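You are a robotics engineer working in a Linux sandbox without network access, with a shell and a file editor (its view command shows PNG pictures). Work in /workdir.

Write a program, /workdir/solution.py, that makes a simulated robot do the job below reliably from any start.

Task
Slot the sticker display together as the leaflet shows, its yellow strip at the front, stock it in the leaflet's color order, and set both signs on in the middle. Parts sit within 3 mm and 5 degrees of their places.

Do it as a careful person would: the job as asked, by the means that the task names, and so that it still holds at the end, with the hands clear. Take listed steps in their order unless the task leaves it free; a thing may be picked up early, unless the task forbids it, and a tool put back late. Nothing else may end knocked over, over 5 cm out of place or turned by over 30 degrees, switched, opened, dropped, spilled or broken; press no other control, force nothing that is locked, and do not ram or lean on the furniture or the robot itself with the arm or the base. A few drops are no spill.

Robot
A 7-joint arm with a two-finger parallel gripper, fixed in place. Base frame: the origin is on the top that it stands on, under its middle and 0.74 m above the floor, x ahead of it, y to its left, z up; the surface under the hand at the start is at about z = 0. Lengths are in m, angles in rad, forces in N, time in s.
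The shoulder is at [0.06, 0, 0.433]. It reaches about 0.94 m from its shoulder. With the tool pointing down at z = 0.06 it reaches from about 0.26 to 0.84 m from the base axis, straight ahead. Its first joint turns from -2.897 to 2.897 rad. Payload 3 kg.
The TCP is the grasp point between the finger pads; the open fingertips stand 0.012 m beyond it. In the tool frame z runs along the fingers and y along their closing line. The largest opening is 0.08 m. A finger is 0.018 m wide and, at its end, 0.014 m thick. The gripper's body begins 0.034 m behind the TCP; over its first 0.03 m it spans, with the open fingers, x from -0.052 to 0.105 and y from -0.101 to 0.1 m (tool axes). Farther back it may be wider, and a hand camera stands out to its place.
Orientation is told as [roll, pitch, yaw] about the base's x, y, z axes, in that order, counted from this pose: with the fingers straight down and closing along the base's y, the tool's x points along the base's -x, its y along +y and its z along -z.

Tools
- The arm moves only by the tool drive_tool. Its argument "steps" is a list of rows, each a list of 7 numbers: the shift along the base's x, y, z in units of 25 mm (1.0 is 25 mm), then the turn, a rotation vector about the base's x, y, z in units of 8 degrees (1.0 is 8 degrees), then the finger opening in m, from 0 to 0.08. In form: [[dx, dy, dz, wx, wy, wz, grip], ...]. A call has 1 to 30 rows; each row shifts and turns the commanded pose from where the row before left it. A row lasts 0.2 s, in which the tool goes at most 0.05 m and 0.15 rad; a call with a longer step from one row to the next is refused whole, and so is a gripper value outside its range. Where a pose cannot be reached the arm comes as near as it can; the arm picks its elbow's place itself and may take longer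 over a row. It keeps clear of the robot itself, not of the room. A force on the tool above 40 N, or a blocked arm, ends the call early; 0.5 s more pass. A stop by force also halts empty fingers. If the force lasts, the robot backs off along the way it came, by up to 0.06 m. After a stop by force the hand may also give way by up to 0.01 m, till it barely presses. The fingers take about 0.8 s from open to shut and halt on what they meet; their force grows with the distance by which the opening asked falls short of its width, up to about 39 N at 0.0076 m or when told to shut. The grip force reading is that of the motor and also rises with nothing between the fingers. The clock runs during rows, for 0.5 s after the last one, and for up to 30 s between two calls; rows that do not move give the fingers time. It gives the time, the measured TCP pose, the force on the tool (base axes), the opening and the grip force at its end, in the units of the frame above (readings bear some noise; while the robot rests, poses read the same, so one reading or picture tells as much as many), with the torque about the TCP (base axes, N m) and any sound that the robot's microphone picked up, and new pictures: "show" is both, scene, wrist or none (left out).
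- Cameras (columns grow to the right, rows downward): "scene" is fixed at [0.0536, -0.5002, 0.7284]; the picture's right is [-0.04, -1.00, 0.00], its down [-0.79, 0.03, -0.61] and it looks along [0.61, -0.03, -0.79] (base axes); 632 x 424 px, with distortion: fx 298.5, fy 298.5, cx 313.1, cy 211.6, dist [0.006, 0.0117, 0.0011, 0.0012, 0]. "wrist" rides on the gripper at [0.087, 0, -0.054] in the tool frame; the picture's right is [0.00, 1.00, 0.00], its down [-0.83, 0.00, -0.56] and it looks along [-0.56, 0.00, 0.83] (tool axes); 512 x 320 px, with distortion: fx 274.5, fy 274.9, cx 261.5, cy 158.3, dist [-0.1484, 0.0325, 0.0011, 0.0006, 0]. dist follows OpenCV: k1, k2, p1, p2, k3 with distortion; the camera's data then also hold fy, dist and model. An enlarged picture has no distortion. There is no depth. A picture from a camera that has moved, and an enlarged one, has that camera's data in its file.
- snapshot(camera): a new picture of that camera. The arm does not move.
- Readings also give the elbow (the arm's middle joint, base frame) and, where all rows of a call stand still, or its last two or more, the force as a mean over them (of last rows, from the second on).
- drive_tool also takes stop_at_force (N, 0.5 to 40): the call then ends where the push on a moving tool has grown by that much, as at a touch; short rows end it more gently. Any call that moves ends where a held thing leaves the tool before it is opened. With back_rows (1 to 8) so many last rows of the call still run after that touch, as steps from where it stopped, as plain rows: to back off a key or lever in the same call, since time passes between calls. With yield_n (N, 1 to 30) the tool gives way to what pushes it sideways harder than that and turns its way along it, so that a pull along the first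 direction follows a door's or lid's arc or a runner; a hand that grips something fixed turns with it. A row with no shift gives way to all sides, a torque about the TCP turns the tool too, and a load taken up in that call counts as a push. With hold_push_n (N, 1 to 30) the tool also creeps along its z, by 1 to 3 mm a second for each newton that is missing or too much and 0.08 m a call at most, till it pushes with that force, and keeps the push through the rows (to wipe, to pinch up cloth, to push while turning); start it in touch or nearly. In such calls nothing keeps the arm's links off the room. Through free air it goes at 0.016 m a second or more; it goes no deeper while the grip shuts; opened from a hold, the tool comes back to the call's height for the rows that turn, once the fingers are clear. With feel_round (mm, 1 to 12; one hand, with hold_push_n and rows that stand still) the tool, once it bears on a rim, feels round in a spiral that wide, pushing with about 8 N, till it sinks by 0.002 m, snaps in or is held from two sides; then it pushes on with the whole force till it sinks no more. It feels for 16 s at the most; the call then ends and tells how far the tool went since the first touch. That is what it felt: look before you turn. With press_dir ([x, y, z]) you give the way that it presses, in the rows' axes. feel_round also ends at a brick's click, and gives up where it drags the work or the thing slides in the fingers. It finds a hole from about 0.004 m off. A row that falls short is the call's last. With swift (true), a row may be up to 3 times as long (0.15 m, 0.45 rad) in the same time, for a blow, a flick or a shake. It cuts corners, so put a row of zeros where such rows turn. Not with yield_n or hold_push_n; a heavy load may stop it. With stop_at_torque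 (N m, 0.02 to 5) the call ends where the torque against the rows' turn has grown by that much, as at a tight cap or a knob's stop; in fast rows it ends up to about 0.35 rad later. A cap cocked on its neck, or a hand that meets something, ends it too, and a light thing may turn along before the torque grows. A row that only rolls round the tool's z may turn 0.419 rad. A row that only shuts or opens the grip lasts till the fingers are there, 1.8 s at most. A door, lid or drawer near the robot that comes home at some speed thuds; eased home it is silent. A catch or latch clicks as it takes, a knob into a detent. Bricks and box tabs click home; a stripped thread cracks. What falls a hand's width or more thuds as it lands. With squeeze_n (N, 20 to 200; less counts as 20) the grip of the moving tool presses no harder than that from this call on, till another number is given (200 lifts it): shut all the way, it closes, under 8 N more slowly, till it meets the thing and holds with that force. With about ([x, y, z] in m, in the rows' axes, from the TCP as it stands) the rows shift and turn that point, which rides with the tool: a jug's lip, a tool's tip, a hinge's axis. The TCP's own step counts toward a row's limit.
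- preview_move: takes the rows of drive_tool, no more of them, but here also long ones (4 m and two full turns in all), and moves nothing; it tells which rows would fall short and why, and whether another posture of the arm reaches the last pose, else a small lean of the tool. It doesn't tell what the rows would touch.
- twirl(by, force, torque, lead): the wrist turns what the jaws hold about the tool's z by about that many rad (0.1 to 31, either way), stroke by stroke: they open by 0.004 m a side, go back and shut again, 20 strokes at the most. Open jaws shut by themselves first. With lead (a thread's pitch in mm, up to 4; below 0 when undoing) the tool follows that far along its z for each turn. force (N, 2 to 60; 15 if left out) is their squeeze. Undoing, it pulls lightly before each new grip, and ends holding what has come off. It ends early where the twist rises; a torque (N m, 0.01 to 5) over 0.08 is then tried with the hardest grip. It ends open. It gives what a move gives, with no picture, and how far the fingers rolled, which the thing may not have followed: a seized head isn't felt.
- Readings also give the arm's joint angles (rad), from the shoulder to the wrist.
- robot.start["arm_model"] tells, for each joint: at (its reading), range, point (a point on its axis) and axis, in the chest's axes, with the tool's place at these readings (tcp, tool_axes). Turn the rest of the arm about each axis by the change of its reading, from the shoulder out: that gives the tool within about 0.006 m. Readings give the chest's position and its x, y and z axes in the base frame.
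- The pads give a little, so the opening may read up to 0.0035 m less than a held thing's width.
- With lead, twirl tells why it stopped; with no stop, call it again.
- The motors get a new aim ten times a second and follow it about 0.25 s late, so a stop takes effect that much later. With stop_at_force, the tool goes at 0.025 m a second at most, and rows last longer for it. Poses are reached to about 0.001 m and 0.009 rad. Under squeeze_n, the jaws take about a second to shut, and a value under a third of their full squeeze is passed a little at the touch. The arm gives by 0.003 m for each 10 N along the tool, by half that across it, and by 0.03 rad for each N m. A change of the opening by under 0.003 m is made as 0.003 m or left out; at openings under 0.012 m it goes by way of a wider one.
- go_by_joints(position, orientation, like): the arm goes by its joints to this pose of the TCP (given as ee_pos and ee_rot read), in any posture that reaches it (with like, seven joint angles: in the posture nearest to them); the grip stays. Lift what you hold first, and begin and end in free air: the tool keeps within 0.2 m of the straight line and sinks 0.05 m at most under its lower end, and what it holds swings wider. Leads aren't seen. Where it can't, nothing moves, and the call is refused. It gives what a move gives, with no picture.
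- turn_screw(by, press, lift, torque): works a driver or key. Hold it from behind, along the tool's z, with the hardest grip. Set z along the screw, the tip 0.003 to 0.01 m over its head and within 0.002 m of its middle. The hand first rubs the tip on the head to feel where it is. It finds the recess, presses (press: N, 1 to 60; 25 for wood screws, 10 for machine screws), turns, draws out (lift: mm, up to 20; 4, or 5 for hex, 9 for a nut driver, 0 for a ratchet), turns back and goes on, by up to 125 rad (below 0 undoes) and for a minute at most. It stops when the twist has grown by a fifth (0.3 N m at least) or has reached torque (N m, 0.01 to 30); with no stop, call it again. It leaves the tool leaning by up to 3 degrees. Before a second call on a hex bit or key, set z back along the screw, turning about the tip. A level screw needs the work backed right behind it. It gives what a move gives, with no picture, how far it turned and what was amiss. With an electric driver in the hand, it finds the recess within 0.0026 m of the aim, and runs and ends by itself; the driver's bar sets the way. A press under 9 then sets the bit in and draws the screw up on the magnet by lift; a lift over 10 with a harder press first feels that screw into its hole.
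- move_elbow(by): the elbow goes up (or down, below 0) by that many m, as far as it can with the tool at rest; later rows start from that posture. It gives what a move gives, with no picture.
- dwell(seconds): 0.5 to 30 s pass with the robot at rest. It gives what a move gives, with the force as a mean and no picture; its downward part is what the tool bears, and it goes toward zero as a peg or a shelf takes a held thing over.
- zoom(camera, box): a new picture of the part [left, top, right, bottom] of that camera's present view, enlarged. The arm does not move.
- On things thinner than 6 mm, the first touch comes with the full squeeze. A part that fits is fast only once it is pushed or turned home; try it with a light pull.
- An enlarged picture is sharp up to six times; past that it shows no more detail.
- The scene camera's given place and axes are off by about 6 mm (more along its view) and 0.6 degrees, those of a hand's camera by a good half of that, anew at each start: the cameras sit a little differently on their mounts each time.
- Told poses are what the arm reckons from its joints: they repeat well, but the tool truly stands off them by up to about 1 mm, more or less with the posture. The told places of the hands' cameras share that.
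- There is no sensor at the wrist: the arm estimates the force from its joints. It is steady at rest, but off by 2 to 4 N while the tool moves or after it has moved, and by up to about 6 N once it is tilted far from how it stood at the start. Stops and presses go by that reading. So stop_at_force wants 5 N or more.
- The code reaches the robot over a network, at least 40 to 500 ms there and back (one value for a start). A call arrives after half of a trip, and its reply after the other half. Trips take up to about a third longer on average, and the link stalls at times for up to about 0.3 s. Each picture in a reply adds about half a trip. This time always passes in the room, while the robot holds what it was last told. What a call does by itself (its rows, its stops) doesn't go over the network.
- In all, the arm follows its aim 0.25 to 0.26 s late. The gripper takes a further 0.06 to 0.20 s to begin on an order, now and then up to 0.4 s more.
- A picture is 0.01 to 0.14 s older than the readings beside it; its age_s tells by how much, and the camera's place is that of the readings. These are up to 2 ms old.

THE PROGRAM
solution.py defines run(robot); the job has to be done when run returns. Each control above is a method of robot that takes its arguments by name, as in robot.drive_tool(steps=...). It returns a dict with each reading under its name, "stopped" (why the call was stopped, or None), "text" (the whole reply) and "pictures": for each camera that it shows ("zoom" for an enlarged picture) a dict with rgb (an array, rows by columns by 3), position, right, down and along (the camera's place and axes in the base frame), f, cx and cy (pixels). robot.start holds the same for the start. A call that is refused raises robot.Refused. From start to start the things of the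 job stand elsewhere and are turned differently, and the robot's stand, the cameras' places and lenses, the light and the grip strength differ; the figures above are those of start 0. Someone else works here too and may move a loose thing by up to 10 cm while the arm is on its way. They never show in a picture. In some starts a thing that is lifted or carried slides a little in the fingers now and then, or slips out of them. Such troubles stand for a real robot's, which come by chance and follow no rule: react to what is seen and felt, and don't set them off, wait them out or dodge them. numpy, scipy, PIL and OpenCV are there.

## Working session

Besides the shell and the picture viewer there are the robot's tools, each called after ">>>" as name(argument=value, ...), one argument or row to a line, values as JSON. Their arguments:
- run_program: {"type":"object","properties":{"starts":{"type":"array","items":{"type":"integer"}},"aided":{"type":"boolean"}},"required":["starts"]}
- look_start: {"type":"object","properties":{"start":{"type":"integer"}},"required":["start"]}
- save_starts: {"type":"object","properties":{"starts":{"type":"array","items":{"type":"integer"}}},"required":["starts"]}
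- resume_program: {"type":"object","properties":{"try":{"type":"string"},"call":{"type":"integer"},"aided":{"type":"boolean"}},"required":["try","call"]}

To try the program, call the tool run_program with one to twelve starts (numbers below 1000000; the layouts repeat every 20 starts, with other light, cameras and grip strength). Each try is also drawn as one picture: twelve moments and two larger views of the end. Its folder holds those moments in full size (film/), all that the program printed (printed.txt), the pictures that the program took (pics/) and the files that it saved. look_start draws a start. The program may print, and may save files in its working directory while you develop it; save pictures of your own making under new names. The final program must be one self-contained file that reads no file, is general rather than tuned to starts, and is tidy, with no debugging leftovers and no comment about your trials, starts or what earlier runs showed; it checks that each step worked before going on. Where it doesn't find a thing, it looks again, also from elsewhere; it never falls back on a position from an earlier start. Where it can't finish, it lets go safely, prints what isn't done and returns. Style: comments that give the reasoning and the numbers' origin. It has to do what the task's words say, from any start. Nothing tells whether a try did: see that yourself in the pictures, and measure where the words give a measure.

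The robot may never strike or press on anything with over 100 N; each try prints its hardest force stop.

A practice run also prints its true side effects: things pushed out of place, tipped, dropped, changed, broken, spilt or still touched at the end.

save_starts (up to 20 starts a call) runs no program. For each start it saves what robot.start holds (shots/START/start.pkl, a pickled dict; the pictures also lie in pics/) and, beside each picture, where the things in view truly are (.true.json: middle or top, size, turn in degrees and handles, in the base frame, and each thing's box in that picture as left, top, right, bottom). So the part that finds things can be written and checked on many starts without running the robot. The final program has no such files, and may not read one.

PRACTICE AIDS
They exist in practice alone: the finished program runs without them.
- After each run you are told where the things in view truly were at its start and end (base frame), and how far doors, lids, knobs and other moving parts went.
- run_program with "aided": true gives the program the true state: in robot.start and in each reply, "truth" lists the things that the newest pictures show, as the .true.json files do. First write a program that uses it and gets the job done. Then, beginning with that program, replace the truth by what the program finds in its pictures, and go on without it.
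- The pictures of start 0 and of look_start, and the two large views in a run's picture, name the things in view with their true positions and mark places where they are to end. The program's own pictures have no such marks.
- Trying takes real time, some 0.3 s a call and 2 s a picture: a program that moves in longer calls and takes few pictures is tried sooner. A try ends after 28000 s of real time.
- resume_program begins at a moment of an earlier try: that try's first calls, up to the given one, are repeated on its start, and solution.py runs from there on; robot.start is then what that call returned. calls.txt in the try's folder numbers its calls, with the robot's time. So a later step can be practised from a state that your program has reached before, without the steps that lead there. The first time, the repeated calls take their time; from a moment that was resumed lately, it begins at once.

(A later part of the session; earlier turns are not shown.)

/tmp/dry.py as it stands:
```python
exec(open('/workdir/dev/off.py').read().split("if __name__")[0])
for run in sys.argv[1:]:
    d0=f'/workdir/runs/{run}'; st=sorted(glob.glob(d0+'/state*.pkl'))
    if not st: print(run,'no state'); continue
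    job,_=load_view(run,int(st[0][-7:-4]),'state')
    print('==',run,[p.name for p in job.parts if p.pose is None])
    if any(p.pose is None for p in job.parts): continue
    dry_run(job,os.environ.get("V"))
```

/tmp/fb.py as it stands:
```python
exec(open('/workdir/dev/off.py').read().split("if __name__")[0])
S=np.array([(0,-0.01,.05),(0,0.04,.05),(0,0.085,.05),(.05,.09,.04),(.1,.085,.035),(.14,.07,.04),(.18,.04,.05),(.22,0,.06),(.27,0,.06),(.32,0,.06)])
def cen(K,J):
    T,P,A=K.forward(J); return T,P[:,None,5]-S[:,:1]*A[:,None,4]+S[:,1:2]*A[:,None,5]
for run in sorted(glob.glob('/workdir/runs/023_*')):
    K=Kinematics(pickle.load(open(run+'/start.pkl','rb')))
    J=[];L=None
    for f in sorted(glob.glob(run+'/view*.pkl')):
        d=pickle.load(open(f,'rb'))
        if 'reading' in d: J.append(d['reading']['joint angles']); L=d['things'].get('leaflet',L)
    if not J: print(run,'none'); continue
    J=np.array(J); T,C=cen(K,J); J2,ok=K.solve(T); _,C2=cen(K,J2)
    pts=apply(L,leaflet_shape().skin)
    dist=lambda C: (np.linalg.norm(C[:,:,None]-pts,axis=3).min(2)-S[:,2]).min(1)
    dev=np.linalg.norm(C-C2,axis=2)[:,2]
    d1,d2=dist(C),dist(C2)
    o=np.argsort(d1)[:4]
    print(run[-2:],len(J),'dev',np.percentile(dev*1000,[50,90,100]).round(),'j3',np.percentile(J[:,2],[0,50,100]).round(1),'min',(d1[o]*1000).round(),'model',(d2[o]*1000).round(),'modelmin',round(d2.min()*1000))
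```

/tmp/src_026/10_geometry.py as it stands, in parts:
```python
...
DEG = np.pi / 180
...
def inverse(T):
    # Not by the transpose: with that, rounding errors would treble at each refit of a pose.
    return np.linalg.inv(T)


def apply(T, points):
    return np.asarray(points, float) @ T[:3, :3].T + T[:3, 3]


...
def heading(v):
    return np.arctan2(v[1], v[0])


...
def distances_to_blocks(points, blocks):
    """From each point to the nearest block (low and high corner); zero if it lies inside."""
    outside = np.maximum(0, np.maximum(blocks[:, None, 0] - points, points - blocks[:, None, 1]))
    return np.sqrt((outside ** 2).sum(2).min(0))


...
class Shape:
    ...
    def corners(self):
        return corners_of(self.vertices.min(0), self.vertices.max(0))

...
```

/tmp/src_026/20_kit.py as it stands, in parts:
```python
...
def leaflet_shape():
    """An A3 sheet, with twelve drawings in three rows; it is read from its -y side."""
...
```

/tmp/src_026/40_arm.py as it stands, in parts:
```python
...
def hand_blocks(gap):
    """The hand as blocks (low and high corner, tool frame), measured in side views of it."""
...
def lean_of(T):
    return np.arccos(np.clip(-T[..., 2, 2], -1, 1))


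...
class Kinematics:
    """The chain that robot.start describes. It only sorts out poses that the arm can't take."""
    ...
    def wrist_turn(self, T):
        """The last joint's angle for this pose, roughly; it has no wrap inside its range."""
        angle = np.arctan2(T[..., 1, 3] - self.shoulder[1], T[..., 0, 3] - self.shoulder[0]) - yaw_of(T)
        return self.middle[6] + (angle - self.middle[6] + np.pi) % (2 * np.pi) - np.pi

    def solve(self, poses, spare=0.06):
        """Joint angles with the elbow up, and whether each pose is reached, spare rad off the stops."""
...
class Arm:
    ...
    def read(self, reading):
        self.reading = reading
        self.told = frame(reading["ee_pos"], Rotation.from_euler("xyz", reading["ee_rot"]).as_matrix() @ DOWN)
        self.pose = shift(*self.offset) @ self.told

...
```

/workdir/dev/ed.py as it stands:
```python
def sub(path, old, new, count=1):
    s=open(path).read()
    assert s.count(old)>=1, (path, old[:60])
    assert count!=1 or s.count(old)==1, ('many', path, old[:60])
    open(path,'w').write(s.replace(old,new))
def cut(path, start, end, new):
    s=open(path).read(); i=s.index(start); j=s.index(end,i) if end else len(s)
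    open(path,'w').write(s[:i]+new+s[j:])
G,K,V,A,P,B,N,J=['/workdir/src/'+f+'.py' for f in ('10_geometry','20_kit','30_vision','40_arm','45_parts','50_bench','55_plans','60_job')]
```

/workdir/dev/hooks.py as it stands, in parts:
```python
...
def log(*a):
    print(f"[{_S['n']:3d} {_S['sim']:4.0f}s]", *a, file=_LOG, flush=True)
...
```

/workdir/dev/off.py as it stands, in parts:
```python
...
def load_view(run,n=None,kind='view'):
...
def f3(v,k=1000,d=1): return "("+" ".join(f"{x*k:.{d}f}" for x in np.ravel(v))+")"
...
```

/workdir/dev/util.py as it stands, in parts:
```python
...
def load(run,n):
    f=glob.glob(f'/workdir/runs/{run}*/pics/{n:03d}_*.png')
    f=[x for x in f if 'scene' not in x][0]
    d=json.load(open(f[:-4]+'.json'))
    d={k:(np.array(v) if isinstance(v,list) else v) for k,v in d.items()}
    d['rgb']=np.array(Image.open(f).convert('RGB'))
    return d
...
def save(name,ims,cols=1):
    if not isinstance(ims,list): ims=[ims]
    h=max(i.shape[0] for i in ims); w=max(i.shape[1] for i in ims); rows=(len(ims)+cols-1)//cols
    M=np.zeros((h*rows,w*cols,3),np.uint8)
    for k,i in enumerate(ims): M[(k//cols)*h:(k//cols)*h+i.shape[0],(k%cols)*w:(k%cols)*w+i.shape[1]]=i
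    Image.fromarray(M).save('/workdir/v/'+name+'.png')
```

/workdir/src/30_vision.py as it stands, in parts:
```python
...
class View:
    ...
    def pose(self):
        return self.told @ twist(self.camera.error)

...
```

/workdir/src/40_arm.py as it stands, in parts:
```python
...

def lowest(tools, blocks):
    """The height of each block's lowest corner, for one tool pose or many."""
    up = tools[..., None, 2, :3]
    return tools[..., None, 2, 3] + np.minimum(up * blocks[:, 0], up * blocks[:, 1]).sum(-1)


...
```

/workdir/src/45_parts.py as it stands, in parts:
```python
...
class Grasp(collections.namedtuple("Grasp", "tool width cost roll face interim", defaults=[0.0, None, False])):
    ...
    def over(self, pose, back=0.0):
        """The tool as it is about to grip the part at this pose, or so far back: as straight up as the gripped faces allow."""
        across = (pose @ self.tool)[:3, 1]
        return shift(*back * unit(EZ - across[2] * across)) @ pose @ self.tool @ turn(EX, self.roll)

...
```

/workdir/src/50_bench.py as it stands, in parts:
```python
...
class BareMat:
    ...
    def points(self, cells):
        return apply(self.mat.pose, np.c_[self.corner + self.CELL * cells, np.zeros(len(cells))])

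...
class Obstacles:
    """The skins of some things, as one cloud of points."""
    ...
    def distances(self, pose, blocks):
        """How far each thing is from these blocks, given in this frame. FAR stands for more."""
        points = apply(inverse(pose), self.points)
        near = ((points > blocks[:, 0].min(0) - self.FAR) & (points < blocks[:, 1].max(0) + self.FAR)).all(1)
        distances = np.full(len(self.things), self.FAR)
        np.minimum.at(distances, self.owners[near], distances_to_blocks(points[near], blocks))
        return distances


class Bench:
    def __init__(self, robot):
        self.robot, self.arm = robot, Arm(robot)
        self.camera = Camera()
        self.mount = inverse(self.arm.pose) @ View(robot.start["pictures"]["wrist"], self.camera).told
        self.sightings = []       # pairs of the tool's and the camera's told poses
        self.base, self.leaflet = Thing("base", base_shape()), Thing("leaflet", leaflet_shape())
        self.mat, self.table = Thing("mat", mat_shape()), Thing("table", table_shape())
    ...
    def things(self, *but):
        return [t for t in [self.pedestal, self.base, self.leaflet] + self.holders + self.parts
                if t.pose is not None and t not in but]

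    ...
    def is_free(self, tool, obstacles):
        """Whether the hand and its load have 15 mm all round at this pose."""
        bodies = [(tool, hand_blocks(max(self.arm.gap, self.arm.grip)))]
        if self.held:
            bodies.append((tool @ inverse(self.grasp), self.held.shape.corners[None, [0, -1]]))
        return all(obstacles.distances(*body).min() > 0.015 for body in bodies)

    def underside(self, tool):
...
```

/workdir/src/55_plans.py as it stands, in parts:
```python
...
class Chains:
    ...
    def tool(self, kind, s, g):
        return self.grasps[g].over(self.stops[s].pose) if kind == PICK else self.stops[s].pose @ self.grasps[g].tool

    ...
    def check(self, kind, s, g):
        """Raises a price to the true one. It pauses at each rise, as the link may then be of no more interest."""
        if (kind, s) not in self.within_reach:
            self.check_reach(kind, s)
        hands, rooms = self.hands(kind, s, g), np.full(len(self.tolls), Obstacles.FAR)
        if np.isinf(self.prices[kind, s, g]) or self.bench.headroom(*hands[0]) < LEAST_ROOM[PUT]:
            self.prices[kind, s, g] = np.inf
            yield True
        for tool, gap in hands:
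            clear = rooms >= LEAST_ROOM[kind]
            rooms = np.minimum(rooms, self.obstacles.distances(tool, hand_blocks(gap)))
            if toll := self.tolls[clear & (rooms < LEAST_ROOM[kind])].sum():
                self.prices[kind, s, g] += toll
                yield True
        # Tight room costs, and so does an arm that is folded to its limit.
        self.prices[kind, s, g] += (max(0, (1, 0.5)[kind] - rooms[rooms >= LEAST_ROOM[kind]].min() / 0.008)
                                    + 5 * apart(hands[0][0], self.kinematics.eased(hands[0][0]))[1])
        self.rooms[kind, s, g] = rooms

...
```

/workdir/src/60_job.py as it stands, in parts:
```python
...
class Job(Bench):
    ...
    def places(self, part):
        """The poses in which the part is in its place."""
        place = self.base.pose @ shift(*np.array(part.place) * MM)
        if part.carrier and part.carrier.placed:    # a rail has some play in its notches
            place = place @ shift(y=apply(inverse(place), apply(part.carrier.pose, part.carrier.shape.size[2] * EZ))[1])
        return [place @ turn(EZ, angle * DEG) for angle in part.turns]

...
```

```bash
cd /workdir && cat > /tmp/fc.py <<'E'
exec(open('/tmp/fb.py').read().split("for run")[0])
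for run in sorted(glob.glob('/workdir/runs/023_*')):
    K=Kinematics(pickle.load(open(run+'/start.pkl','rb')))
    J=[];L=None;N=[]
    for f in sorted(glob.glob(run+'/view*.pkl')):
        d=pickle.load(open(f,'rb'))
        if 'reading' in d: J.append(d['reading']['joint angles']); L=d['things'].get('leaflet',L); N.append((f[-7:-4],d['held'],len(d['placed'])))
    J=np.array(J); T,C=cen(K,J)
    pts=apply(L,leaflet_shape().skin)
    D=(np.linalg.norm(C[:,:,None]-pts,axis=3).min(2)-S[:,2]); d1=D.min(1)
    print(run[-2:], 'leaflet',f3(L[:3,3],d=0),'%.0f'%(heading(L[:3,1])/DEG))
    for i in np.nonzero(d1<0.035)[0][:4]: print('   ',N[i],'%.0f'%(d1[i]*1000),'sphere',D[i].argmin(),'tcp',f3(T[i,:3,3],d=0),'lean %.0f'%(lean_of(T[i])/DEG),f3(T[i,:2,2],1,2),'j3',J[i,2])
E
python3 /tmp/fc.py; cat src/45_parts.py
```

```text
61 leaflet (484 81 7) 135
    ('073', None, 3) 32 sphere 2 tcp (481 22 105) lean 0 (0.01 -0.00) j3 -0.009
63 leaflet (414 10 6) 135
64 leaflet (413 11 7) 135
65 leaflet (411 152 7) 135
66 leaflet (414 11 7) 135
    ('188', None, 9) 30 sphere 2 tcp (505 60 91) lean 0 (-0.00 0.00) j3 0.155
    ('192', 'yellow box', 9) 30 sphere 2 tcp (504 59 94) lean 0 (-0.00 0.00) j3 0.143
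67 leaflet (414 152 6) 135
    ('163', None, 8) 18 sphere 2 tcp (464 136 65) lean 0 (-0.00 0.00) j3 -0.028
69 leaflet (413 11 8) 135
    ('201', None, 8) 11 sphere 2 tcp (500 -12 64) lean 20 (0.01 -0.34) j3 -0.461
    ('248', None, 10) 12 sphere 2 tcp (605 189 93) lean 0 (-0.00 -0.00) j3 -0.188
    ('252', 'orange box', 10) 11 sphere 2 tcp (605 189 94) lean 0 (-0.00 -0.00) j3 -0.185
70 leaflet (412 10 6) 135
    ('165', None, 8) 34 sphere 2 tcp (511 24 67) lean 0 (0.00 0.00) j3 -0.094
    ('305', None, 14) 12 sphere 2 tcp (466 25 88) lean 0 (0.00 -0.00) j3 0.0
    ('309', 'green box', 14) 14 sphere 2 tcp (466 24 88) lean 0 (0.00 0.00) j3 0.017
71 leaflet (485 11 7) 135
    ('045', None, 1) 34 sphere 2 tcp (333 -191 73) lean 0 (-0.00 -0.00) j3 0.03
    ('049', 'high step', 1) 34 sphere 2 tcp (332 -191 75) lean 0 (-0.00 -0.00) j3 0.028
    ('076', None, 3) 30 sphere 2 tcp (482 -51 105) lean 0 (0.00 -0.01) j3 0.023
    ('323', 'green box', 14) -9 sphere 2 tcp (628 85 99) lean 15 (0.26 0.00) j3 -0.068
72 leaflet (414 9 5) 135
    ('159', None, 8) 12 sphere 2 tcp (546 83 65) lean 0 (0.00 -0.00) j3 -0.056
73 leaflet (413 10 6) 135
    ('226', None, 13) 30 sphere 2 tcp (612 181 91) lean 0 (0.00 -0.00) j3 0.342
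    ('230', 'teal box', 13) 31 sphere 2 tcp (612 180 92) lean 0 (0.00 -0.00) j3 0.344
    ('367', 'purple box', 17) 10 sphere 2 tcp (709 18 99) lean 45 (0.61 -0.35) j3 -0.695
76 leaflet (415 10 7) 135
    ('271', None, 13) 10 sphere 2 tcp (600 168 92) lean 0 (0.00 -0.00) j3 -0.051
    ('275', 'teal box', 13) 9 sphere 2 tcp (600 169 92) lean 0 (0.00 -0.00) j3 -0.044
# ----------------------------------------------------------------------------
# The parts: where each goes, how it may be gripped, and the way in
# ----------------------------------------------------------------------------

class Grasp(collections.namedtuple("Grasp", "tool width cost roll face interim", defaults=[0.0, None, False])):
    """The tool's pose in the part's frame, once the fingers are shut.

    roll (rad, about the tool's x): the hand comes down leaning to one side, and the pads tip the part
    over by that much as they close. face: of a plate that is held by its edges, the normal toward the hand.
    interim: it is so far off the middle that the part would swivel between the pads as it is pushed home.
    """

    def leaving(self, pose):
        """The shift that takes the open fingertips off the edges of a plate at this pose."""
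        return np.eye(4) if self.face is None else frame(0.015 * pose[:3, :3] @ self.face)

    def over(self, pose, back=0.0):
        """The tool as it is about to grip the part at this pose, or so far back: as straight up as the gripped faces allow."""
        across = (pose @ self.tool)[:3, 1]
        return shift(*back * unit(EZ - across[2] * across)) @ pose @ self.tool @ turn(EX, self.roll)

    @property
    def feel(self):
        """On a plate's edges every millimetre of the pads counts, so the fingertips feel for the floor, from this far up."""
        return 0.0 if self.face is None else 0.003

    @property
    def gap(self):
        """Wide enough to clear the part. Under 12 mm the fingers would swing wider on their way."""
        return max(self.width + 0.006, 0.0122)

    @property
    def entry_gap(self):
        return self.gap + 2.5 * TIP * abs(np.tan(self.roll))


class Way(collections.namedtuple("Way", "points rims nudges")):
    """How a part comes down to a place, in mm from there and in the display's axes.

    points: x, y, z and maybe a tilt about x (degrees). They keep it off what is beside it for as long as can be.
    rims: the heights at which it may land on something. nudges: the shifts to try then, each both ways.
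    """

    def frames(self, touched=()):
        """The ends of the rows, from 2 mm over the last touch. The arm stops 0.25 s late and gives by 1 mm for 2.6 N, so near
        a rim, at the bottom and where it has touched before, it goes 1.3 mm a row: that keeps a touch near 10 N."""
        points = np.array([(*point, 0)[:4] for point in self.points[::-1]], float)
        heights = [*points[:, 2], *(rim + 1.8 - 1.3 * k for rim in (*self.rims, 0, *touched) for k in range(6))]
        z = np.unique(np.minimum(heights, min(touched, default=np.inf) + 1.8))[::-1]
        x, y, _, tilt = (np.interp(z, points[:, 2], column) for column in points.T)
        return twist(np.c_[x * MM, y * MM, z * MM, np.outer(tilt * DEG, EX)])


STRAIGHT_DOWN = Way([(0, 0, 8)], (5, -5), ())     # onto the mat, from 7 mm too early to 10 mm too late
INTO_HOLDER = Way([(0, 0, 15)], [10], np.outer((1.2, 2.4, 3.6, 4.8), EY))     # it has 1.8 mm to spare


def grasps_at(spot, closing, width, angles=(0,), ahead=0, cost=0.0, inward=-EZ):
    """Grasps from above (or along inward), swung by these angles (degrees) about the closing line, with
    the camera on either side. The TCP lies at the spot (mm), or so far from it toward the camera."""
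    grasps = []
    for angle, y in itertools.product(angles, (closing, -closing)):
        z = apply(turn(closing, angle * DEG), inward)
        x = np.cross(y, z)
        grasps.append(Grasp(frame((spot + ahead * x) * MM, np.transpose([x, y, z])), width * MM, cost))
    return grasps


def box_grasps():
    """Across each pair of faces and from all round, so that a box that lies can be fetched and stood up.
    With the TCP 4.5 mm under its top, the fingertips just clear the rail behind a pocket. Over its broad
    face the TCP stays 1.5 mm outside, or leaning fingertips would reach the table."""
    grasps, half = [], np.array([23, 8.5, 32])
    for closing, outward, inset in itertools.product(np.eye(3), itertools.product((-1, 0, 1), repeat=3), (4.5, 1)):
        outward = np.array(outward)
        spot = 32 * EZ + outward * (half - [inset, -1.5, inset])
        if outward.any() and not outward @ closing and (inset > 1 or not outward[1]) and (outward[1] or not closing[2]):
            # Whatever leaves less of the pads on the box costs.
            cost = 0.5 * (inset == 1) + 0.1 * (abs(outward).sum() > 1) + 0.8 * abs(outward[1]) + 0.3 * closing[2]
            grasps += grasps_at(spot, closing, 2 * half @ closing, range(-45, 46, 15), cost=cost, inward=-unit(outward))
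    return grasps


def dip(angle):
    """How far (mm) the fingertips' lowest corner is under the TCP, with the hand swung by so many degrees."""
    return 12 * np.cos(angle * DEG) + 9 * abs(np.sin(angle * DEG))


def clear_of(shape, grasps):
    """Those grasps that keep the hand's body off the part."""
    return [grasp for grasp in grasps
            if distances_to_blocks(apply(inverse(grasp.tool), shape.skin), hand_blocks(grasp.width)[8:]).min() > 0.003]


def along_top(shape, height, width, offsets, angles=(0,), ahead=0):
    """Grasps across a part's top edge, the fingertips as deep as with the upright TCP at this height."""
    return clear_of(shape, [grasp for x, angle in itertools.product(offsets, angles) for grasp in grasps_at(
        x * EX + (height - 12 + dip(angle)) * EZ, EY, width, [angle], ahead, abs(x) / 50)])


def by_corners(shape, offset, width):
    """Grasps at 45 degrees on a plate's top corners. They serve both when it is upright and when it stands on an end."""
    return [grasp._replace(interim=True)
            for end in (-1, 1) for grasp in along_top(shape, shape.size[2] / MM - 2, width, [end * offset], [end * 45])]


def by_edges(shape, spots, closing, width, angles=(0, -25, 25, -45, 45), tipped=0.0):
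    """Grasps for a part that has fallen on its face (its top tipped down by so many degrees more), at these x and z:
    the fingertips 15 mm deep, or 0.8 mm off the floor. The angles count toward the part's top, or else toward its right
    end. Swung by 45 degrees one way as it picks and the other way as it puts, the hand turns the part by a right angle."""
    grasps, thickness = [], shape.size[1] / MM
    for face, (x, z), angle in itertools.product((EY, -EY), spots, angles):
        spot, up = x * EX + z * EZ, face * np.cos(tipped * DEG) - EZ * np.sin(tipped * DEG)
        cost = 0.5 + np.linalg.norm(spot - shape.middle / MM) / 100
        spot += up * ((shape.vertices / MM - spot) @ up).min() + up * (max(0.8, thickness - 15) + dip(angle))
        grasps += [grasp._replace(face=up if thickness < 15 else None) for grasp in grasps_at(
            spot, unit(closing - (closing @ up) * up), width, [angle * np.cross(closing, face).sum()], cost=cost, inward=-up)]
    return clear_of(shape, grasps)


def rough_grasps(part, floor, alley):
    """For a part that leans on something, or lies askew in an alley where the hand only fits lengthwise:
    level grasps across it, wherever it is narrow enough. It would swing from one far off its middle,
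    and creep out of one where it tapers."""
    points, grasps = apply(part.pose, part.shape.skin) / MM, []
    for along in [*part.level_axes, np.cross(EZ, alley)]:
        closing, stations = np.cross(EZ, along), points @ along
        for station, angle in itertools.product(np.arange(stations.min() + 9, stations.max() - 8, 12), (0, -25, 25)):
            slab = points[abs(stations - station) < 9]      # as wide as a finger
            top = slab[:, 2].max()
            slab = slab[slab[:, 2] > top - 25]
            sides = slab[np.argsort(slab @ closing)[[0, -1]]]
            tips = min(sides[:, 2].min() - 4, top - 15)
            spot = station * along + (sides @ closing).mean() * closing + (max(tips, floor / MM + 0.8) + dip(angle)) * EZ
            halves = np.array_split(slab[np.argsort(slab @ along)] @ closing, 2)
            cost = abs(station - stations.mean()) / 50 + abs(np.ptp(halves[0]) - np.ptp(halves[1])) / 9
            grasps += [grasp._replace(tool=inverse(part.pose) @ grasp.tool, face=part.pose[2, :3] if tips < floor / MM else None)
                       for grasp in grasps_at(spot, closing, np.ptp(sides @ closing), [angle], cost=cost) if grasp.gap < OPEN]
    return clear_of(part.shape, grasps)


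def stance(shape, turned):
    """The shape so turned, with its middle above the origin and its underside at zero."""
    return shift(*-apply(turned, shape.middle)[:2], -apply(turned, shape.vertices)[:, 2].min()) @ turned


UPRIGHT = np.eye(4)
ON_FACE, ON_END = ([turn(axis, np.pi / 2), turn(-axis, np.pi / 2)] for axis in (EX, EY))


class Part(Thing):
    """A piece of the kit.

    place: where it ends, in the display's frame (mm). turns: the ways round that it may sit there (degrees).
    holder: what it first stands in. firm: whether it bears the gripper's full squeeze.
    """

    def __init__(self, name, shape, grasps, place=None, way=None, turns=(0, 180), holder=None, firm=False):
        super().__init__(name, shape)
        self.grasps, self.place, self.way, self.turns, self.firm = grasps, place, way, turns, firm
        self.holder = holder and Thing("holder", holder)
        self.falls = [ON_FACE[0], ON_END[0]]    # how else it may come to rest, but for what looks alike
        self.rests = [UPRIGHT, *ON_FACE]        # how it may be set down on its way
        self.prop_lean = None   # degrees; if given, it may be stood on end in a holder, where it leans twice as much
        self.may_lie = False    # whether to reckon with those falls
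        self.twin = None        # turns it into a pose that only its print, notches or holes tell from its own
        self.holes = None       # a shape of those holes alone
        self.bother = 3         # what it costs, in carries, to move it out of the way
        self.carrier = None     # the rail that a sign sits on
        self.in_doubt = False   # whether it needs a close look before it is gripped
        self.placed = False
        self.last_seen = None   # where it was when it was lost from sight

    @property
    def upright(self):
        return self.pose[2, 2] > 0.99

    @property
    def level_axes(self):
        return unit(self.pose[:3, :3].T * [1, 1, 0])[abs(self.pose[2, :3]) < 0.7]

    @property
    def stances(self):
        return [stance(self.shape, turned) for turned in [UPRIGHT] + self.falls * self.may_lie]

    def turned_over(self, axis, angle):
        return frame(self.shape.middle) @ turn(axis, angle * DEG) @ frame(-self.shape.middle)


NUDGES = (0.6 * EY, 0.6 * EX, 1.2 * EY, 1.2 * EX)


def step(name, tier):
    """One that has fallen on its face is stood on its end first, and from there laid on its holes."""
    height = RISE * (tier + 1)
    shape, offsets = step_shape(height), (0, -15, 15, -30, 30, -45, 45)
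    grasps = along_top(shape, height - 3, 23.7, offsets, (-45, *range(-40, 41, 10), 45))
    # Between the robot's slab and the leaflet, a step may leave the hand no room unless that leans aside.
    grasps += [grasp._replace(roll=roll * DEG, cost=grasp.cost + 1 + abs(roll) / 10) for roll in (-20, -12, 12, 20)
               for grasp in along_top(shape, height - 3, 23.7, (0, -20, 20, -40, 40), range(-30, 31, 15))]
    grasps += by_edges(shape, [(x, height / 2) for x in (0, -25, 25, -45, 45, -63, 63)], EZ, height)
    way = Way([(0, 3 * tier, RISE + 4), (0, 3 * tier, PEG_HEIGHT + 5), (0, 0, PEG_HEIGHT + 3)], [PEG_HEIGHT], NUDGES)
    part = Part(name, shape, grasps, (0, PEG_Y[tier], 0), way, firm=True)
    part.rests += ON_END
    if not tier:        # it is square in section
        part.twin, part.holes = part.turned_over(EX, 90), step_shape(height, holes_only=True)
    return part


def side(name, hand):
    """It is gripped in its tall half, as low as the hand's body allows over the top. A push on its far end
    would swivel it between the pads, so it dips its back corner into the slot first (by 2.5 mm, at 3 degrees),
    and the slot then guides the rest."""
    shape, grasps = side_shape(), grasps_at(22 * EX + 76 * EZ, EY, 6)
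    # If it has fallen on its face, it is taken between its bottom edge and the flat top of one of its lower two stairs,
    # and stood on its back edge. From there it is taken across its faces.
    grasps += by_edges(shape, [(-45, 15)], EZ, 30) + by_edges(shape, [(-20, 27)], EZ, 54)
    grasps += clear_of(shape, grasps_at(np.array([-6, 0, 46]), EY, 6, (-25, -45, -65), cost=1))
    way = Way([(3 * hand, -1.5, SLOT_DEPTH + 2 * RISE + 6, -3), (3 * hand, -1.5, 16, -3), (0, -1.5, 14, -3),
               (0, -1.5, 8.5, -3), (0, 0.3, 6.5, -3), (0, 0.3, 3)], (SLOT_DEPTH + 2.5, 5),
              (0.6 * EX, 1.2 * EX, 1.2 * EY, 1.8 * EX))
    part = Part(name, shape, grasps, (hand * SIDE_X, 0, -SLOT_DEPTH), way, [90], holder_shape(70), True)
    part.falls = [*ON_FACE, ON_END[0]]
    part.rests = [UPRIGHT, *part.falls]
    return part


def rail(name, tier):
    """The fingertips stay over its holder (10 mm high). Off the middle, the camera sees its near end.
    One that has fallen on its face is stood on its end in a holder, and taken from there by its upper corner."""
    height, grip = (46, 42) if tier == 3 else (22, 24)
    shape = rail_shape(height)
    grasps = (along_top(shape, grip, 5, (0, -20, 20, -40, 40), range(-30, 31, 10), ahead=12)
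              + by_corners(shape, 72, 5)
              + by_edges(shape, [(x, height / 2) for x in (0, -30, 30, -58, 58, -80, 80, -89, 89)], EZ, height))
    part = Part(name, shape, grasps, (0, RAIL_Y[tier], min(tier, 2) * RISE),
                Way([(0, 0, height + 4)], (height, height / 2), NUDGES), holder=holder_shape(118), firm=True)
    part.twin, part.prop_lean = part.turned_over(EY, 180), 5
    return part


def frame_parts():
    """In the leaflet's order."""
    return [step("low step", 0), step("high step", 1), side("left side", -1), side("right side", 1),
            *map(rail, ("front rail", "middle rail", "rear rail", "back panel"), range(4))]


def sign(name, shape, grasps, place, way, tipped):
    """One that has fallen rests on its foot and its top edge, so it is turned by more than a right angle."""
    part = Part(name, shape, grasps, place, way)
    part.rests = [UPRIGHT, turn(EX, (90 + tipped) * DEG), turn(-EX, (90 + tipped) * DEG)]
    part.falls = part.rests[1:2]
    return part


def signs():
    # The small sign is gripped by its ends: across it, the hand's body would meet the back panel.
    shape, swings, nudges = sign_shape("red", 10, 36, 31, (22.5, 10, 10)), range(-40, 41, 20), np.outer((0.5, 1, 1.5, 2), EY)
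    grasps = (grasps_at(31 * EZ, EX, 36, swings) + grasps_at(35 * EZ, EX, 36, swings, cost=0.3)
              + grasps_at(35 * EZ, EY, 3, swings, cost=0.3) + by_edges(shape, [(0, 22)], EX, 36, (0, 25, 47, 50), 8.2))
    small = sign("small sign", shape, grasps, (0, RAIL_Y[0], 22 - 10), Way([(0, 0, 13)], [10], nudges), 8.2)
    # If the header has fallen, it is stood up as a rail is.
    shape = sign_shape("amber", 16, 130, 81, (53, 94, 30))
    grasps = (along_top(shape, 76, 3, (0, -20, 20), range(-30, 31, 10)) + by_corners(shape, 48, 3)
              + by_edges(shape, [(x, 50) for x in (-30, 30, -52, 52)], EZ, 62, tipped=2.4)
              + by_edges(shape, [(0, 8)], EX, 30, (0, -25, 25, 35), 2.4))
    way = Way([(0, 2, 38), (0, 2, 21), (0, 0, 19)], [16], nudges)
    header = sign("header sign", shape, grasps, (0, RAIL_Y[3], 94 - 16), way, 2.4)
    header.prop_lean = 10
    return small, header


def boxes():
    grasps = box_grasps()
    stock = {colour: Part(colour + " box", box_shape(colour), grasps) for colour in BOX_COLOURS}
    for box in stock.values():
        box.may_lie, box.twin, box.bother = True, box.turned_over(EY, 180), 1.5
        box.rests += ON_END
    return stock


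def assign(box, row, column):
    """Gives a box its place. Rows count from the front and columns from the left; a row is stocked from the right."""
    # A row has 5 mm to spare, and most of that is kept for the last box to go in. A sign's foot reaches
    # 1.6 mm into the middle of the front pocket and of the back one, so those rows stand off it.
    box.place = ((column - 1) * BOX_PITCH + (0.2, 0.8, 0.4)[column], (RAIL_Y[row] + RAIL_Y[row + 1]) / 2 + 0.6 * (1 - row), row * RISE)
    # It passes its neighbour's top at 64 mm, the side and the rail behind it at 46, the rail before it at 22.
    x, y = -2.5 * (column > 0), -1.5 + 0.6 * (row == 2)
    inward = EX if column == 0 else -EX
    box.way = Way([(-2.5, y, 68), (-2.5, y, 53), (x, y, 50), (x, y, 32), (x, 0, 28), (x, 0, 15), (0, 0, 10)],
                  (46, 22), (inward, EY, 2 * inward))
    return box
```

```bash
cd /workdir && cat > /tmp/fd.py <<'E'
exec(open('/tmp/fb.py').read().split("for run")[0])
rows=[]
for run in sorted(glob.glob('/workdir/runs/0[12]*_*')+glob.glob('/workdir/runs/030*')):
    if not os.path.exists(run+'/start.pkl'): continue
    K=Kinematics(pickle.load(open(run+'/start.pkl','rb')))
    J=[]
    for f in sorted(glob.glob(run+'/view*.pkl')):
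        try: d=pickle.load(open(f,'rb'))
        except Exception: continue
        if 'reading' in d and 'joint angles' in d['reading']: J.append(d['reading']['joint angles'])
    if not J: continue
    J=np.array(J); T,C=cen(K,J); J2,ok=K.solve(T)
    for t,c,j,j2 in zip(T,C,J,J2):
        h=heading(t[:3,3]-K.shoulder); up=-t[:3,2]
        rows.append((lean_of(t)/DEG,((heading(up)-h)/DEG)%360,(j[6]-K.wrist_turn(t))/DEG,(j[6]-j2[6])/DEG,t[2,3],j[2]))
R=np.array(rows); np.save('/tmp/post.npy',R); print(len(R),K.wrist_back,K.wrist_aside)
w=lambda a:(a+180)%360-180
for lo,hi in ((0,5),(5,22),(22,38),(38,60)):
    for a in range(0,360,45):
        m=(R[:,0]>=lo)&(R[:,0]<hi)&(abs(w(R[:,1]-a))<=22.5)&(R[:,4]<0.22)
        if m.sum()>2 : print(lo,hi,'dir',a,'n',m.sum(),'j7-rough',np.percentile(w(R[m,2]),[0,10,50,90,100]).round(),'j7-solve',np.percentile(w(R[m,3]),[0,10,50,90,100]).round())
E
python3 /tmp/fd.py
```

```text
4542 0.20696744445689658 0.08798191254446251
0 5 dir 0 n 366 j7-rough [-103.  -57.  -14.   13.  105.] j7-solve [-103.  -57.  -14.   13.  105.]
0 5 dir 45 n 356 j7-rough [-101.  -32.  -10.   10.  102.] j7-solve [-102.  -32.   -6.    9.  102.]
0 5 dir 90 n 218 j7-rough [-91. -39.  -9.  20. 104.] j7-solve [-92. -39.  -9.  20. 104.]
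0 5 dir 135 n 311 j7-rough [-85. -35.  -8.  24. 105.] j7-solve [-85. -37.  -9.  22. 105.]
0 5 dir 180 n 333 j7-rough [-83. -33.  -3.  17. 105.] j7-solve [-83. -35.  -3.  17. 105.]
0 5 dir 225 n 254 j7-rough [-82. -29.  -8.  14. 107.] j7-solve [-82. -28.  -7.  15. 108.]
0 5 dir 270 n 237 j7-rough [-82. -33. -10.  20. 104.] j7-solve [-82. -32.  -9.  20. 104.]
0 5 dir 315 n 411 j7-rough [-110.  -31.   -7.   16.  103.] j7-solve [-110.  -31.   -2.   17.  103.]
5 22 dir 0 n 122 j7-rough [-66. -19.  -2.  10.  17.] j7-solve [-57. -20.  -2.   9.  14.]
5 22 dir 45 n 90 j7-rough [-46. -21.  -9.  32.  93.] j7-solve [-94. -27.  -1.   9.  64.]
5 22 dir 90 n 11 j7-rough [-17.  -3.  37.  62.  63.] j7-solve [-45. -17. -12.  30.  30.]
5 22 dir 135 n 25 j7-rough [ -7.  -5.   3.  14. 113.] j7-solve [-22. -13.  -4.   5. 113.]
5 22 dir 180 n 19 j7-rough [-55. -35.  -5.  -1.   6.] j7-solve [-65. -38.  -9.   0.   1.]
5 22 dir 225 n 47 j7-rough [-87. -59. -29.  -6.   3.] j7-solve [-77. -38.  -5.  10.  15.]
5 22 dir 270 n 20 j7-rough [-93. -92. -46.  -4.   2.] j7-solve [-83. -82. -18.  32.  61.]
5 22 dir 315 n 126 j7-rough [-63. -27. -14.  -2.   7.] j7-solve [-28. -14.  -5.   3.  19.]
22 38 dir 0 n 66 j7-rough [-20.  -7.   3.   9.  14.] j7-solve [-27.  -4.   1.   4.  15.]
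22 38 dir 45 n 75 j7-rough [-18.  -3.  14.  31.  69.] j7-solve [-50. -28.  -8.   2.  15.]
22 38 dir 135 n 13 j7-rough [ 8.  9. 27. 38. 45.] j7-solve [-26. -18.   8.   9.  10.]
22 38 dir 180 n 8 j7-rough [-16. -16.  -0.  16.  19.] j7-solve [-12. -11.   7.  26.  29.]
22 38 dir 225 n 20 j7-rough [-114.  -33.  -20.   -0.    2.] j7-solve [-106.  -11.   -2.   10.   46.]
22 38 dir 270 n 5 j7-rough [-67. -62. -51. -21.  -5.] j7-solve [-7. -6. -3. 14. 23.]
22 38 dir 315 n 9 j7-rough [-52. -50. -18.  -9.  -1.] j7-solve [-22.  -8.   0.  15.  26.]
38 60 dir 0 n 16 j7-rough [-9. -6.  8. 12. 14.] j7-solve [-7. -5. -1. 17. 17.]
38 60 dir 45 n 16 j7-rough [-16. -16.  19.  44.  58.] j7-solve [-35. -26.  -1.   6.  13.]
38 60 dir 135 n 4 j7-rough [-38. -21.  72. 138. 143.] j7-solve [-46. -34.  -1.  80. 113.]
38 60 dir 225 n 15 j7-rough [-131. -121.  -94.  -30.  -14.] j7-solve [-69.  -4.   1.  39.  46.]
38 60 dir 270 n 34 j7-rough [-120.  -98.  -76.  -40.  -15.] j7-solve [-10.  -7.  -3.  13.  23.]
38 60 dir 315 n 11 j7-rough [-34. -34. -11.   9.  31.] j7-solve [-1. -1.  0. 38. 47.]
```

```bash
cd /workdir && cp -r src /tmp/src_031 && cat > /tmp/pick.py <<'E'
import glob,pickle,os
best={}
for run in sorted(glob.glob('/workdir/runs/0*_start*')):
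    st=sorted(glob.glob(run+'/state*.pkl'))
    if not st or not os.path.exists(run+'/start.pkl'): continue
    if 'RESUMED' in open(run+'/log.txt').read(400): continue
    d=pickle.load(open(st[0],'rb'))
    if d['placed'] or len(d['things'])<24 or 'owners' not in d and int(os.path.basename(run)[:3])<17: continue
    best[int(run.split('start')[-1])%20]=os.path.basename(run)
print(' '.join(best[k] for k in sorted(best))); print(sorted(best))
E
python3 /tmp/pick.py; cat /tmp/fls.sh; cat /tmp/fl.py; grep -n "def distances_to_blocks" -A8 src/10_geometry.py
```

```text
026_start100 024_start81 024_start82 025_start83 024_start84 024_start85 024_start86 025_start87 025_start88 024_start89 026_start90 026_start91 025_start92 025_start93 026_start94 026_start95 026_start96 026_start97 025_start98 026_start99
[0, 1, 2, 3, 4, 5, 6, 7, 8, 9, 10, 11, 12, 13, 14, 15, 16, 17, 18, 19]
#!/bin/bash
# fls.sh seed names -> compact
R=$(for k in 61 63 65 66 67 69 70 71 72 73 76; do echo 023_start$k; done)
timeout 560 python3 -u /tmp/fl.py $1 "$2" $R > /tmp/fl_$3.txt 2>&1
sed 's/023_start//' /tmp/fl_$3.txt | awk '/^==/{printf "\n%s:",$0; next} /FAIL|LOOP|DRAG/{printf " %s",$1; next} /DUMP/{printf " D"; next} /HOLDER/{printf " H"; next} /\|  MAT/{printf " M"; next} /MAT/{printf " b"; next} /Error/{print; next} {printf " ."}'
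exec(open('/workdir/dev/off.py').read().split("if __name__")[0])
import re
def state_for(run,name):
    for l in open(f'/workdir/runs/{run}/log.txt'):
        m=re.match(r'\[\s*(\d+)\s+\d+s\] '+name.upper()+' real',l)
        if m: return int(m.group(1))
def fallen(run,name,seed):
    rng=np.random.default_rng([seed,int(run[-2:]),len(name)])
    n=state_for(run,name); job,_=load_view(run,n,'state'); p=job.by[name]; p.may_lie=True
    home=p.middle.copy()
    for k in range(2000):
        s=rng.uniform(0.1,0.9); spot=home*(1-s)+job.base.middle*s+rng.normal(size=3)*(0.03+k*5e-5)
        st=stance(p.shape,p.rests[1+rng.integers(2)])
        T=frame([*spot[:2],0])@turn(EZ,rng.uniform(0,6.28))@st
        pts=apply(T,p.shape.skin); fl=job.floor(pts)
        if not np.ptp(fl)<0.001 or fl[0]<job.level-0.001: continue
        T=shift(z=fl[0])@T
        if Obstacles(job.things(p)).distances(T,p.shape.corners[None,[0,-1]]).min()>0.002: break
    p.pose=T
    print('==',run,seed,name,f3(apply(inverse(job.base.pose),p.middle),d=0),'r %.2f'%np.linalg.norm(p.middle[:2]),'dir %.0f'%(((heading(T[:3,0])-heading(p.middle))/DEG+90)%180-90),'room %.0f'%(1000*Obstacles(job.things(p)).distances(T,p.shape.corners[None,[0,-1]]).min()))
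    return job,p
def top(job,extra=()):
    im=np.full((420,820,3),60,np.uint8)
    for t in job.things()+list(extra):
        q=apply(inverse(job.base.pose),apply(t.pose,t.shape.vertices))[:,:2]*1000*[1,-1]+[400,300]
        c=PALETTE.get(t.shape.colour,[(0,0,0)])[-1]
        cv2.polylines(im,[cv2.convexHull(q.astype(np.int32))],True,c,1)
    q=apply(inverse(job.base.pose),apply(job.mat.pose,job.mat.shape.vertices))[:,:2]*1000*[1,-1]+[400,300]
    cv2.polylines(im,[cv2.convexHull(q.astype(np.int32))],True,(100,100,255),1)
    return im
if __name__=='__main__' and len(sys.argv)>3:
  for name in sys.argv[2].split(','):
    for run in sys.argv[3:]:
        job,p=fallen(run,name,int(sys.argv[1])); dry_run(job,True,name)
86:def distances_to_blocks(points, blocks):
87-    """From each point to the nearest block (low and high corner); zero if it lies inside."""
88-    outside = np.maximum(0, np.maximum(blocks[:, None, 0] - points, points - blocks[:, None, 1]))
89-    return np.sqrt((outside ** 2).sum(2).min(0))
90-
91-
92-def scatter(count, dimensions):
93-    """Evenly spread points in the unit square or cube (an additive recurrence: no grid, no clumps)."""
94-    root = 2.0
```

```bash
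cd /workdir && R=$(python3 /tmp/pick.py | head -1) && echo "$R" > /tmp/R20 && (python3 /tmp/dry.py $R > /tmp/dry_before.txt 2>&1 &) ; sleep 3; cat > /tmp/e.py <<'E'
exec(open('/workdir/dev/ed.py').read())
sub(B,'''        np.minimum.at(distances, self.owners[near], distances_to_blocks(points[near], blocks))
        return distances
''','''        np.minimum.at(distances, self.owners[near], distances_to_blocks(points[near], blocks))
        return distances

    def from_hand(self, tool, gap):
        """How far each thing is from the hand and the wrist. The arm keeps its wrist off its own pedestal, the first thing."""
        distances = self.distances(tool, hand_blocks(gap))
        gaps = distances_to_wrist(self.points, tool)
        near = (gaps < self.FAR) & (self.owners > 0)
        np.minimum.at(distances, self.owners[near], gaps[near])
        return distances
''')
sub(B,'''        bodies = [(tool, hand_blocks(max(self.arm.gap, self.arm.grip)))]
        if self.held:
            bodies.append((tool @ inverse(self.grasp), self.held.shape.corners[None, [0, -1]]))
        return all(obstacles.distances(*body).min() > 0.015 for body in bodies)
''','''        rooms = obstacles.from_hand(tool, max(self.arm.gap, self.arm.grip))
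        if self.held:
            rooms = np.r_[rooms, obstacles.distances(tool @ inverse(self.grasp), self.held.shape.corners[None, [0, -1]])]
        return rooms.min() > 0.015
''')
sub(N,"self.obstacles.distances(tool, hand_blocks(gap))","self.obstacles.from_hand(tool, gap)")
sub(A,'''def lowest(tools, blocks):''','''def distances_to_wrist(points, tool):
    """The forearm ends in a knob of 0.055 m radius, 0.207 m behind the TCP and 0.122 m off the tool's axis.
    Which way it stands off depends on the elbow, which the arm places itself, so all ways count."""
    offsets = points - tool[:3, 3] + 0.207 * tool[:3, 2]
    along = offsets @ tool[:3, 2]
    aside = np.sqrt(np.maximum((offsets ** 2).sum(1) - along ** 2, 0.122 ** 2))
    return np.hypot(aside - 0.122, along) - 0.055


def lowest(tools, blocks):''')
E
python3 /tmp/e.py && python3 /tmp/dry.py $R > /tmp/dry_ring.txt 2>&1; sleep 5; c() { sed 's/0.._start//' $1 | awk '/^==/{printf "\n%s:",$2; next} /FAIL|LOOP/{printf " %s(%s %s)",$1,$2,$3; next} /MAT|HOLDER|DUMP/{printf " [%s %s M]",$1,$2; next} {printf " (%s %s %s)",$1,$2,$(NF-4)}'; }; c /tmp/dry_before.txt; echo; c /tmp/dry_ring.txt
```

```text
100: [low step M]
81: [small sign M] (yellow box 1.90) [teal box M] (green box 1.53)
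82: (high step 1.63) [left side M] [small sign M] [small sign M] (teal box 1.63)
83: [low step M] [small sign M] (pink box 1.88)
84: [small sign M] (small sign 1.85) [red box M] [red box M]
85: [low step M] (high step 2.16)
86: [left side M] [small sign M] (teal box 1.77)
87: (high step 2.17) [small sign M] [orange box M] [orange box M] [teal box M]
88: [small sign M] (teal box 1.75)
89: [small sign M] (teal box 1.57)
90: [small sign M] [teal box M] [teal box M] [green box M] [pink box M]
91: [small sign M] [red box M] [red box M] [red box M] [red box M]
92: [small sign M] [red box M]
93: [purple box M] [purple box M]
94: (high step 2.49) [red box M] [teal box M]
95: (high step 3.61) [red box M] [teal box M]
96: [low step M] [small sign M] [small sign M] (brown box 2.83)
97: (high step 3.01) [small sign M] (brown box 2.25) (pink box 2.26)
98: [small sign M] [teal box M] [purple box M]
99: (small sign 1.97) [orange box M] [green box M]

100: [low step M]
81: [small sign M] (yellow box 1.90) [teal box M] (green box 1.53)
82: (high step 3.26) [left side M] [small sign M] [small sign M] (teal box 1.63)
83: [low step M] [small sign M] (pink box 1.88)
84: [small sign M] (small sign 1.85) [red box M] [red box M]
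85: [low step M] (high step 3.41)
86: [left side M] [small sign M] (teal box 1.77)
87: (high step 3.41) [small sign M] [orange box M] [orange box M] [teal box M]
88: [small sign M] (teal box 1.75)
89: FAIL(small sign) [orange box M] (teal box 1.57)
90: [small sign M] [teal box M] [teal box M] [green box M] [pink box M]
91: [small sign M] [red box M] [red box M] [red box M] [red box M]
92: [small sign M] [small sign M] [red box M]
93: [purple box M] [purple box M]
94: (high step 3.51) [red box M] [teal box M]
95: (high step 3.61) [red box M] [teal box M]
96: [low step M] [small sign M] [small sign M] (teal box 1.82) (brown box 3.06)
97: (high step 3.01) [small sign M] (brown box 2.47) (pink box 2.26)
98: [small sign M] [teal box M] [purple box M]
99: [small sign M] [orange box M] [green box M]
```

```bash
cd /workdir && cat /tmp/t6.py | head -40; cat > /tmp/t7.py <<'E'
exec(open('/tmp/fl.py').read().split("if __name__")[0].replace(".split(\"if ",".split(\"if ")) if 0 else None
exec(open('/workdir/dev/off.py').read().split("if __name__")[0])
run='024_start89'
st=sorted(glob.glob(f'/workdir/runs/{run}/state*.pkl'))
job,_=load_view(run,int(st[0][-7:-4]),'state')
for w in job.sequence[:8]: w.pose=job.places(w)[0]; w.placed=True
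p=job.by['small sign']
print(f3(p.middle,d=0), f3(apply(inverse(job.leaflet.pose),p.middle),d=0), f3(apply(inverse(job.base.pose),p.middle),d=0), (heading(p.pose[:3,0])-heading(job.leaflet.pose[:3,0]))/DEG)
ob=Obstacles(job.things(p))
for g in p.grasps[:30]:
    T=g.over(p.pose)
    d=ob.distances(T,hand_blocks(g.entry_gap)); r=distances_to_wrist(apply(job.leaflet.pose,job.leaflet.shape.skin),T).min()
    J,ok=job.arm.chain.solve([T])
    print(f3(g.tool[:3,3],d=0),'w %.0f'%(g.width*1000),f3(T[:2,2],1,2),ok[0],'hand %.0f %s'%(d.min()*1000,ob.things[d.argmin()].name),'ring %.0f'%(r*1000))
E
python3 /tmp/t7.py
```

```text
import sys; args=sys.argv[1:]; sys.argv=sys.argv[:1]
exec(open('/tmp/fl.py').read())
L=[]
fc=Chains.first_carry
def w(self):
    L.append(self); self.hope=self.prices.copy(); return fc(self)
Chains.first_carry=w
def why(C,job,key):
    kind,s,g=key; hands=C.hands(*key); r=np.min([C.obstacles.distances(T,hand_blocks(gap)) for T,gap in hands],axis=0)
    T=hands[0][0]
    return ('PICK','PUT')[kind],s,C.stops[s].kind,f3(apply(inverse(job.base.pose),C.stops[s].pose[:3,3]),d=0),'up%.0f'%C.stops[s].pose[2,2],'g',g,'lean %.0f'%(lean_of(T)/DEG),'price %.1f'%C.prices[key],'head %.1f'%(1000*job.headroom(*hands[0])),'reach',job.arm.chain.solve([T])[1][0],[C.obstacles.things[i].name for i in np.nonzero(r<LEAST_ROOM[kind])[0]]
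job,p=fallen('023_start61','small sign',1); job.plan(p); C=L[-1]
for key in [k for k in C.checks if k[0]==PICK and np.isfinite(C.prices[k])][:4]+[k for k in C.checks if k[0]==PUT][:5]: print(*why(C,job,key))
job,p=fallen('023_start71','small sign',1); p.pose=job.plan(p).stop.pose; L.clear(); job.plan(p); C=L[1]
for key in C.checks: print(*why(C,job,key))
up=[s for s in range(len(C.stops)) if C.stops[s].pose[2,2]>0.99]
print([ (g,np.isfinite(C.hope[PUT,up,g]).sum(), np.isfinite(C.hope[PICK,0,g])) for g in range(30,46)])
(499 -13 25) (45 -78 -24) (44 123 -2) 46.960696553637966
(0 0 31) w 36 (0.64 0.01) False hand 0 leaflet ring -55
(0 0 31) w 36 (0.64 0.01) False hand 0 leaflet ring -55
(0 0 31) w 36 (0.34 0.01) False hand 2 back panel ring -25
(0 0 31) w 36 (0.34 0.01) False hand 2 back panel ring -25
(0 0 31) w 36 (-0.00 0.00) True hand 0 back panel ring 35
(0 0 31) w 36 (-0.00 0.00) True hand 0 back panel ring 35
(0 0 31) w 36 (-0.34 -0.01) True hand 0 high step ring 85
(0 0 31) w 36 (-0.34 -0.01) True hand 0 high step ring 85
(0 0 31) w 36 (-0.64 -0.01) True hand 0 high step ring 113
(0 0 31) w 36 (-0.64 -0.01) True hand 0 high step ring 113
(0 0 35) w 36 (0.64 0.01) False hand 0 leaflet ring -55
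(0 0 35) w 36 (0.64 0.01) False hand 0 leaflet ring -55
(0 0 35) w 36 (0.34 0.01) False hand 2 back panel ring -23
(0 0 35) w 36 (0.34 0.01) False hand 2 back panel ring -23
(0 0 35) w 36 (-0.00 0.00) True hand 0 back panel ring 37
(0 0 35) w 36 (-0.00 0.00) True hand 0 back panel ring 37
(0 0 35) w 36 (-0.34 -0.01) True hand 0 high step ring 87
(0 0 35) w 36 (-0.34 -0.01) True hand 0 high step ring 87
(0 0 35) w 36 (-0.64 -0.01) True hand 0 high step ring 115
(0 0 35) w 36 (-0.64 -0.01) True hand 0 high step ring 115
(0 0 35) w 3 (-0.01 0.64) True hand 0 base ring 126
(0 0 35) w 3 (-0.01 0.64) True hand 0 high step ring 126
(0 0 35) w 3 (-0.01 0.34) True hand 0 high step ring 92
(0 0 35) w 3 (-0.01 0.34) True hand 0 right side ring 92
(0 0 35) w 3 (-0.00 0.00) True hand 0 right side ring 37
(0 0 35) w 3 (-0.00 0.00) True hand 0 right side ring 37
(0 0 35) w 3 (0.01 -0.34) True hand 18 back panel ring -27
(0 0 35) w 3 (0.01 -0.34) True hand 15 leaflet ring -27
(0 0 35) w 3 (0.01 -0.64) True hand 1 leaflet ring -55
(0 0 35) w 3 (0.01 -0.64) True hand 0 leaflet ring -55
```

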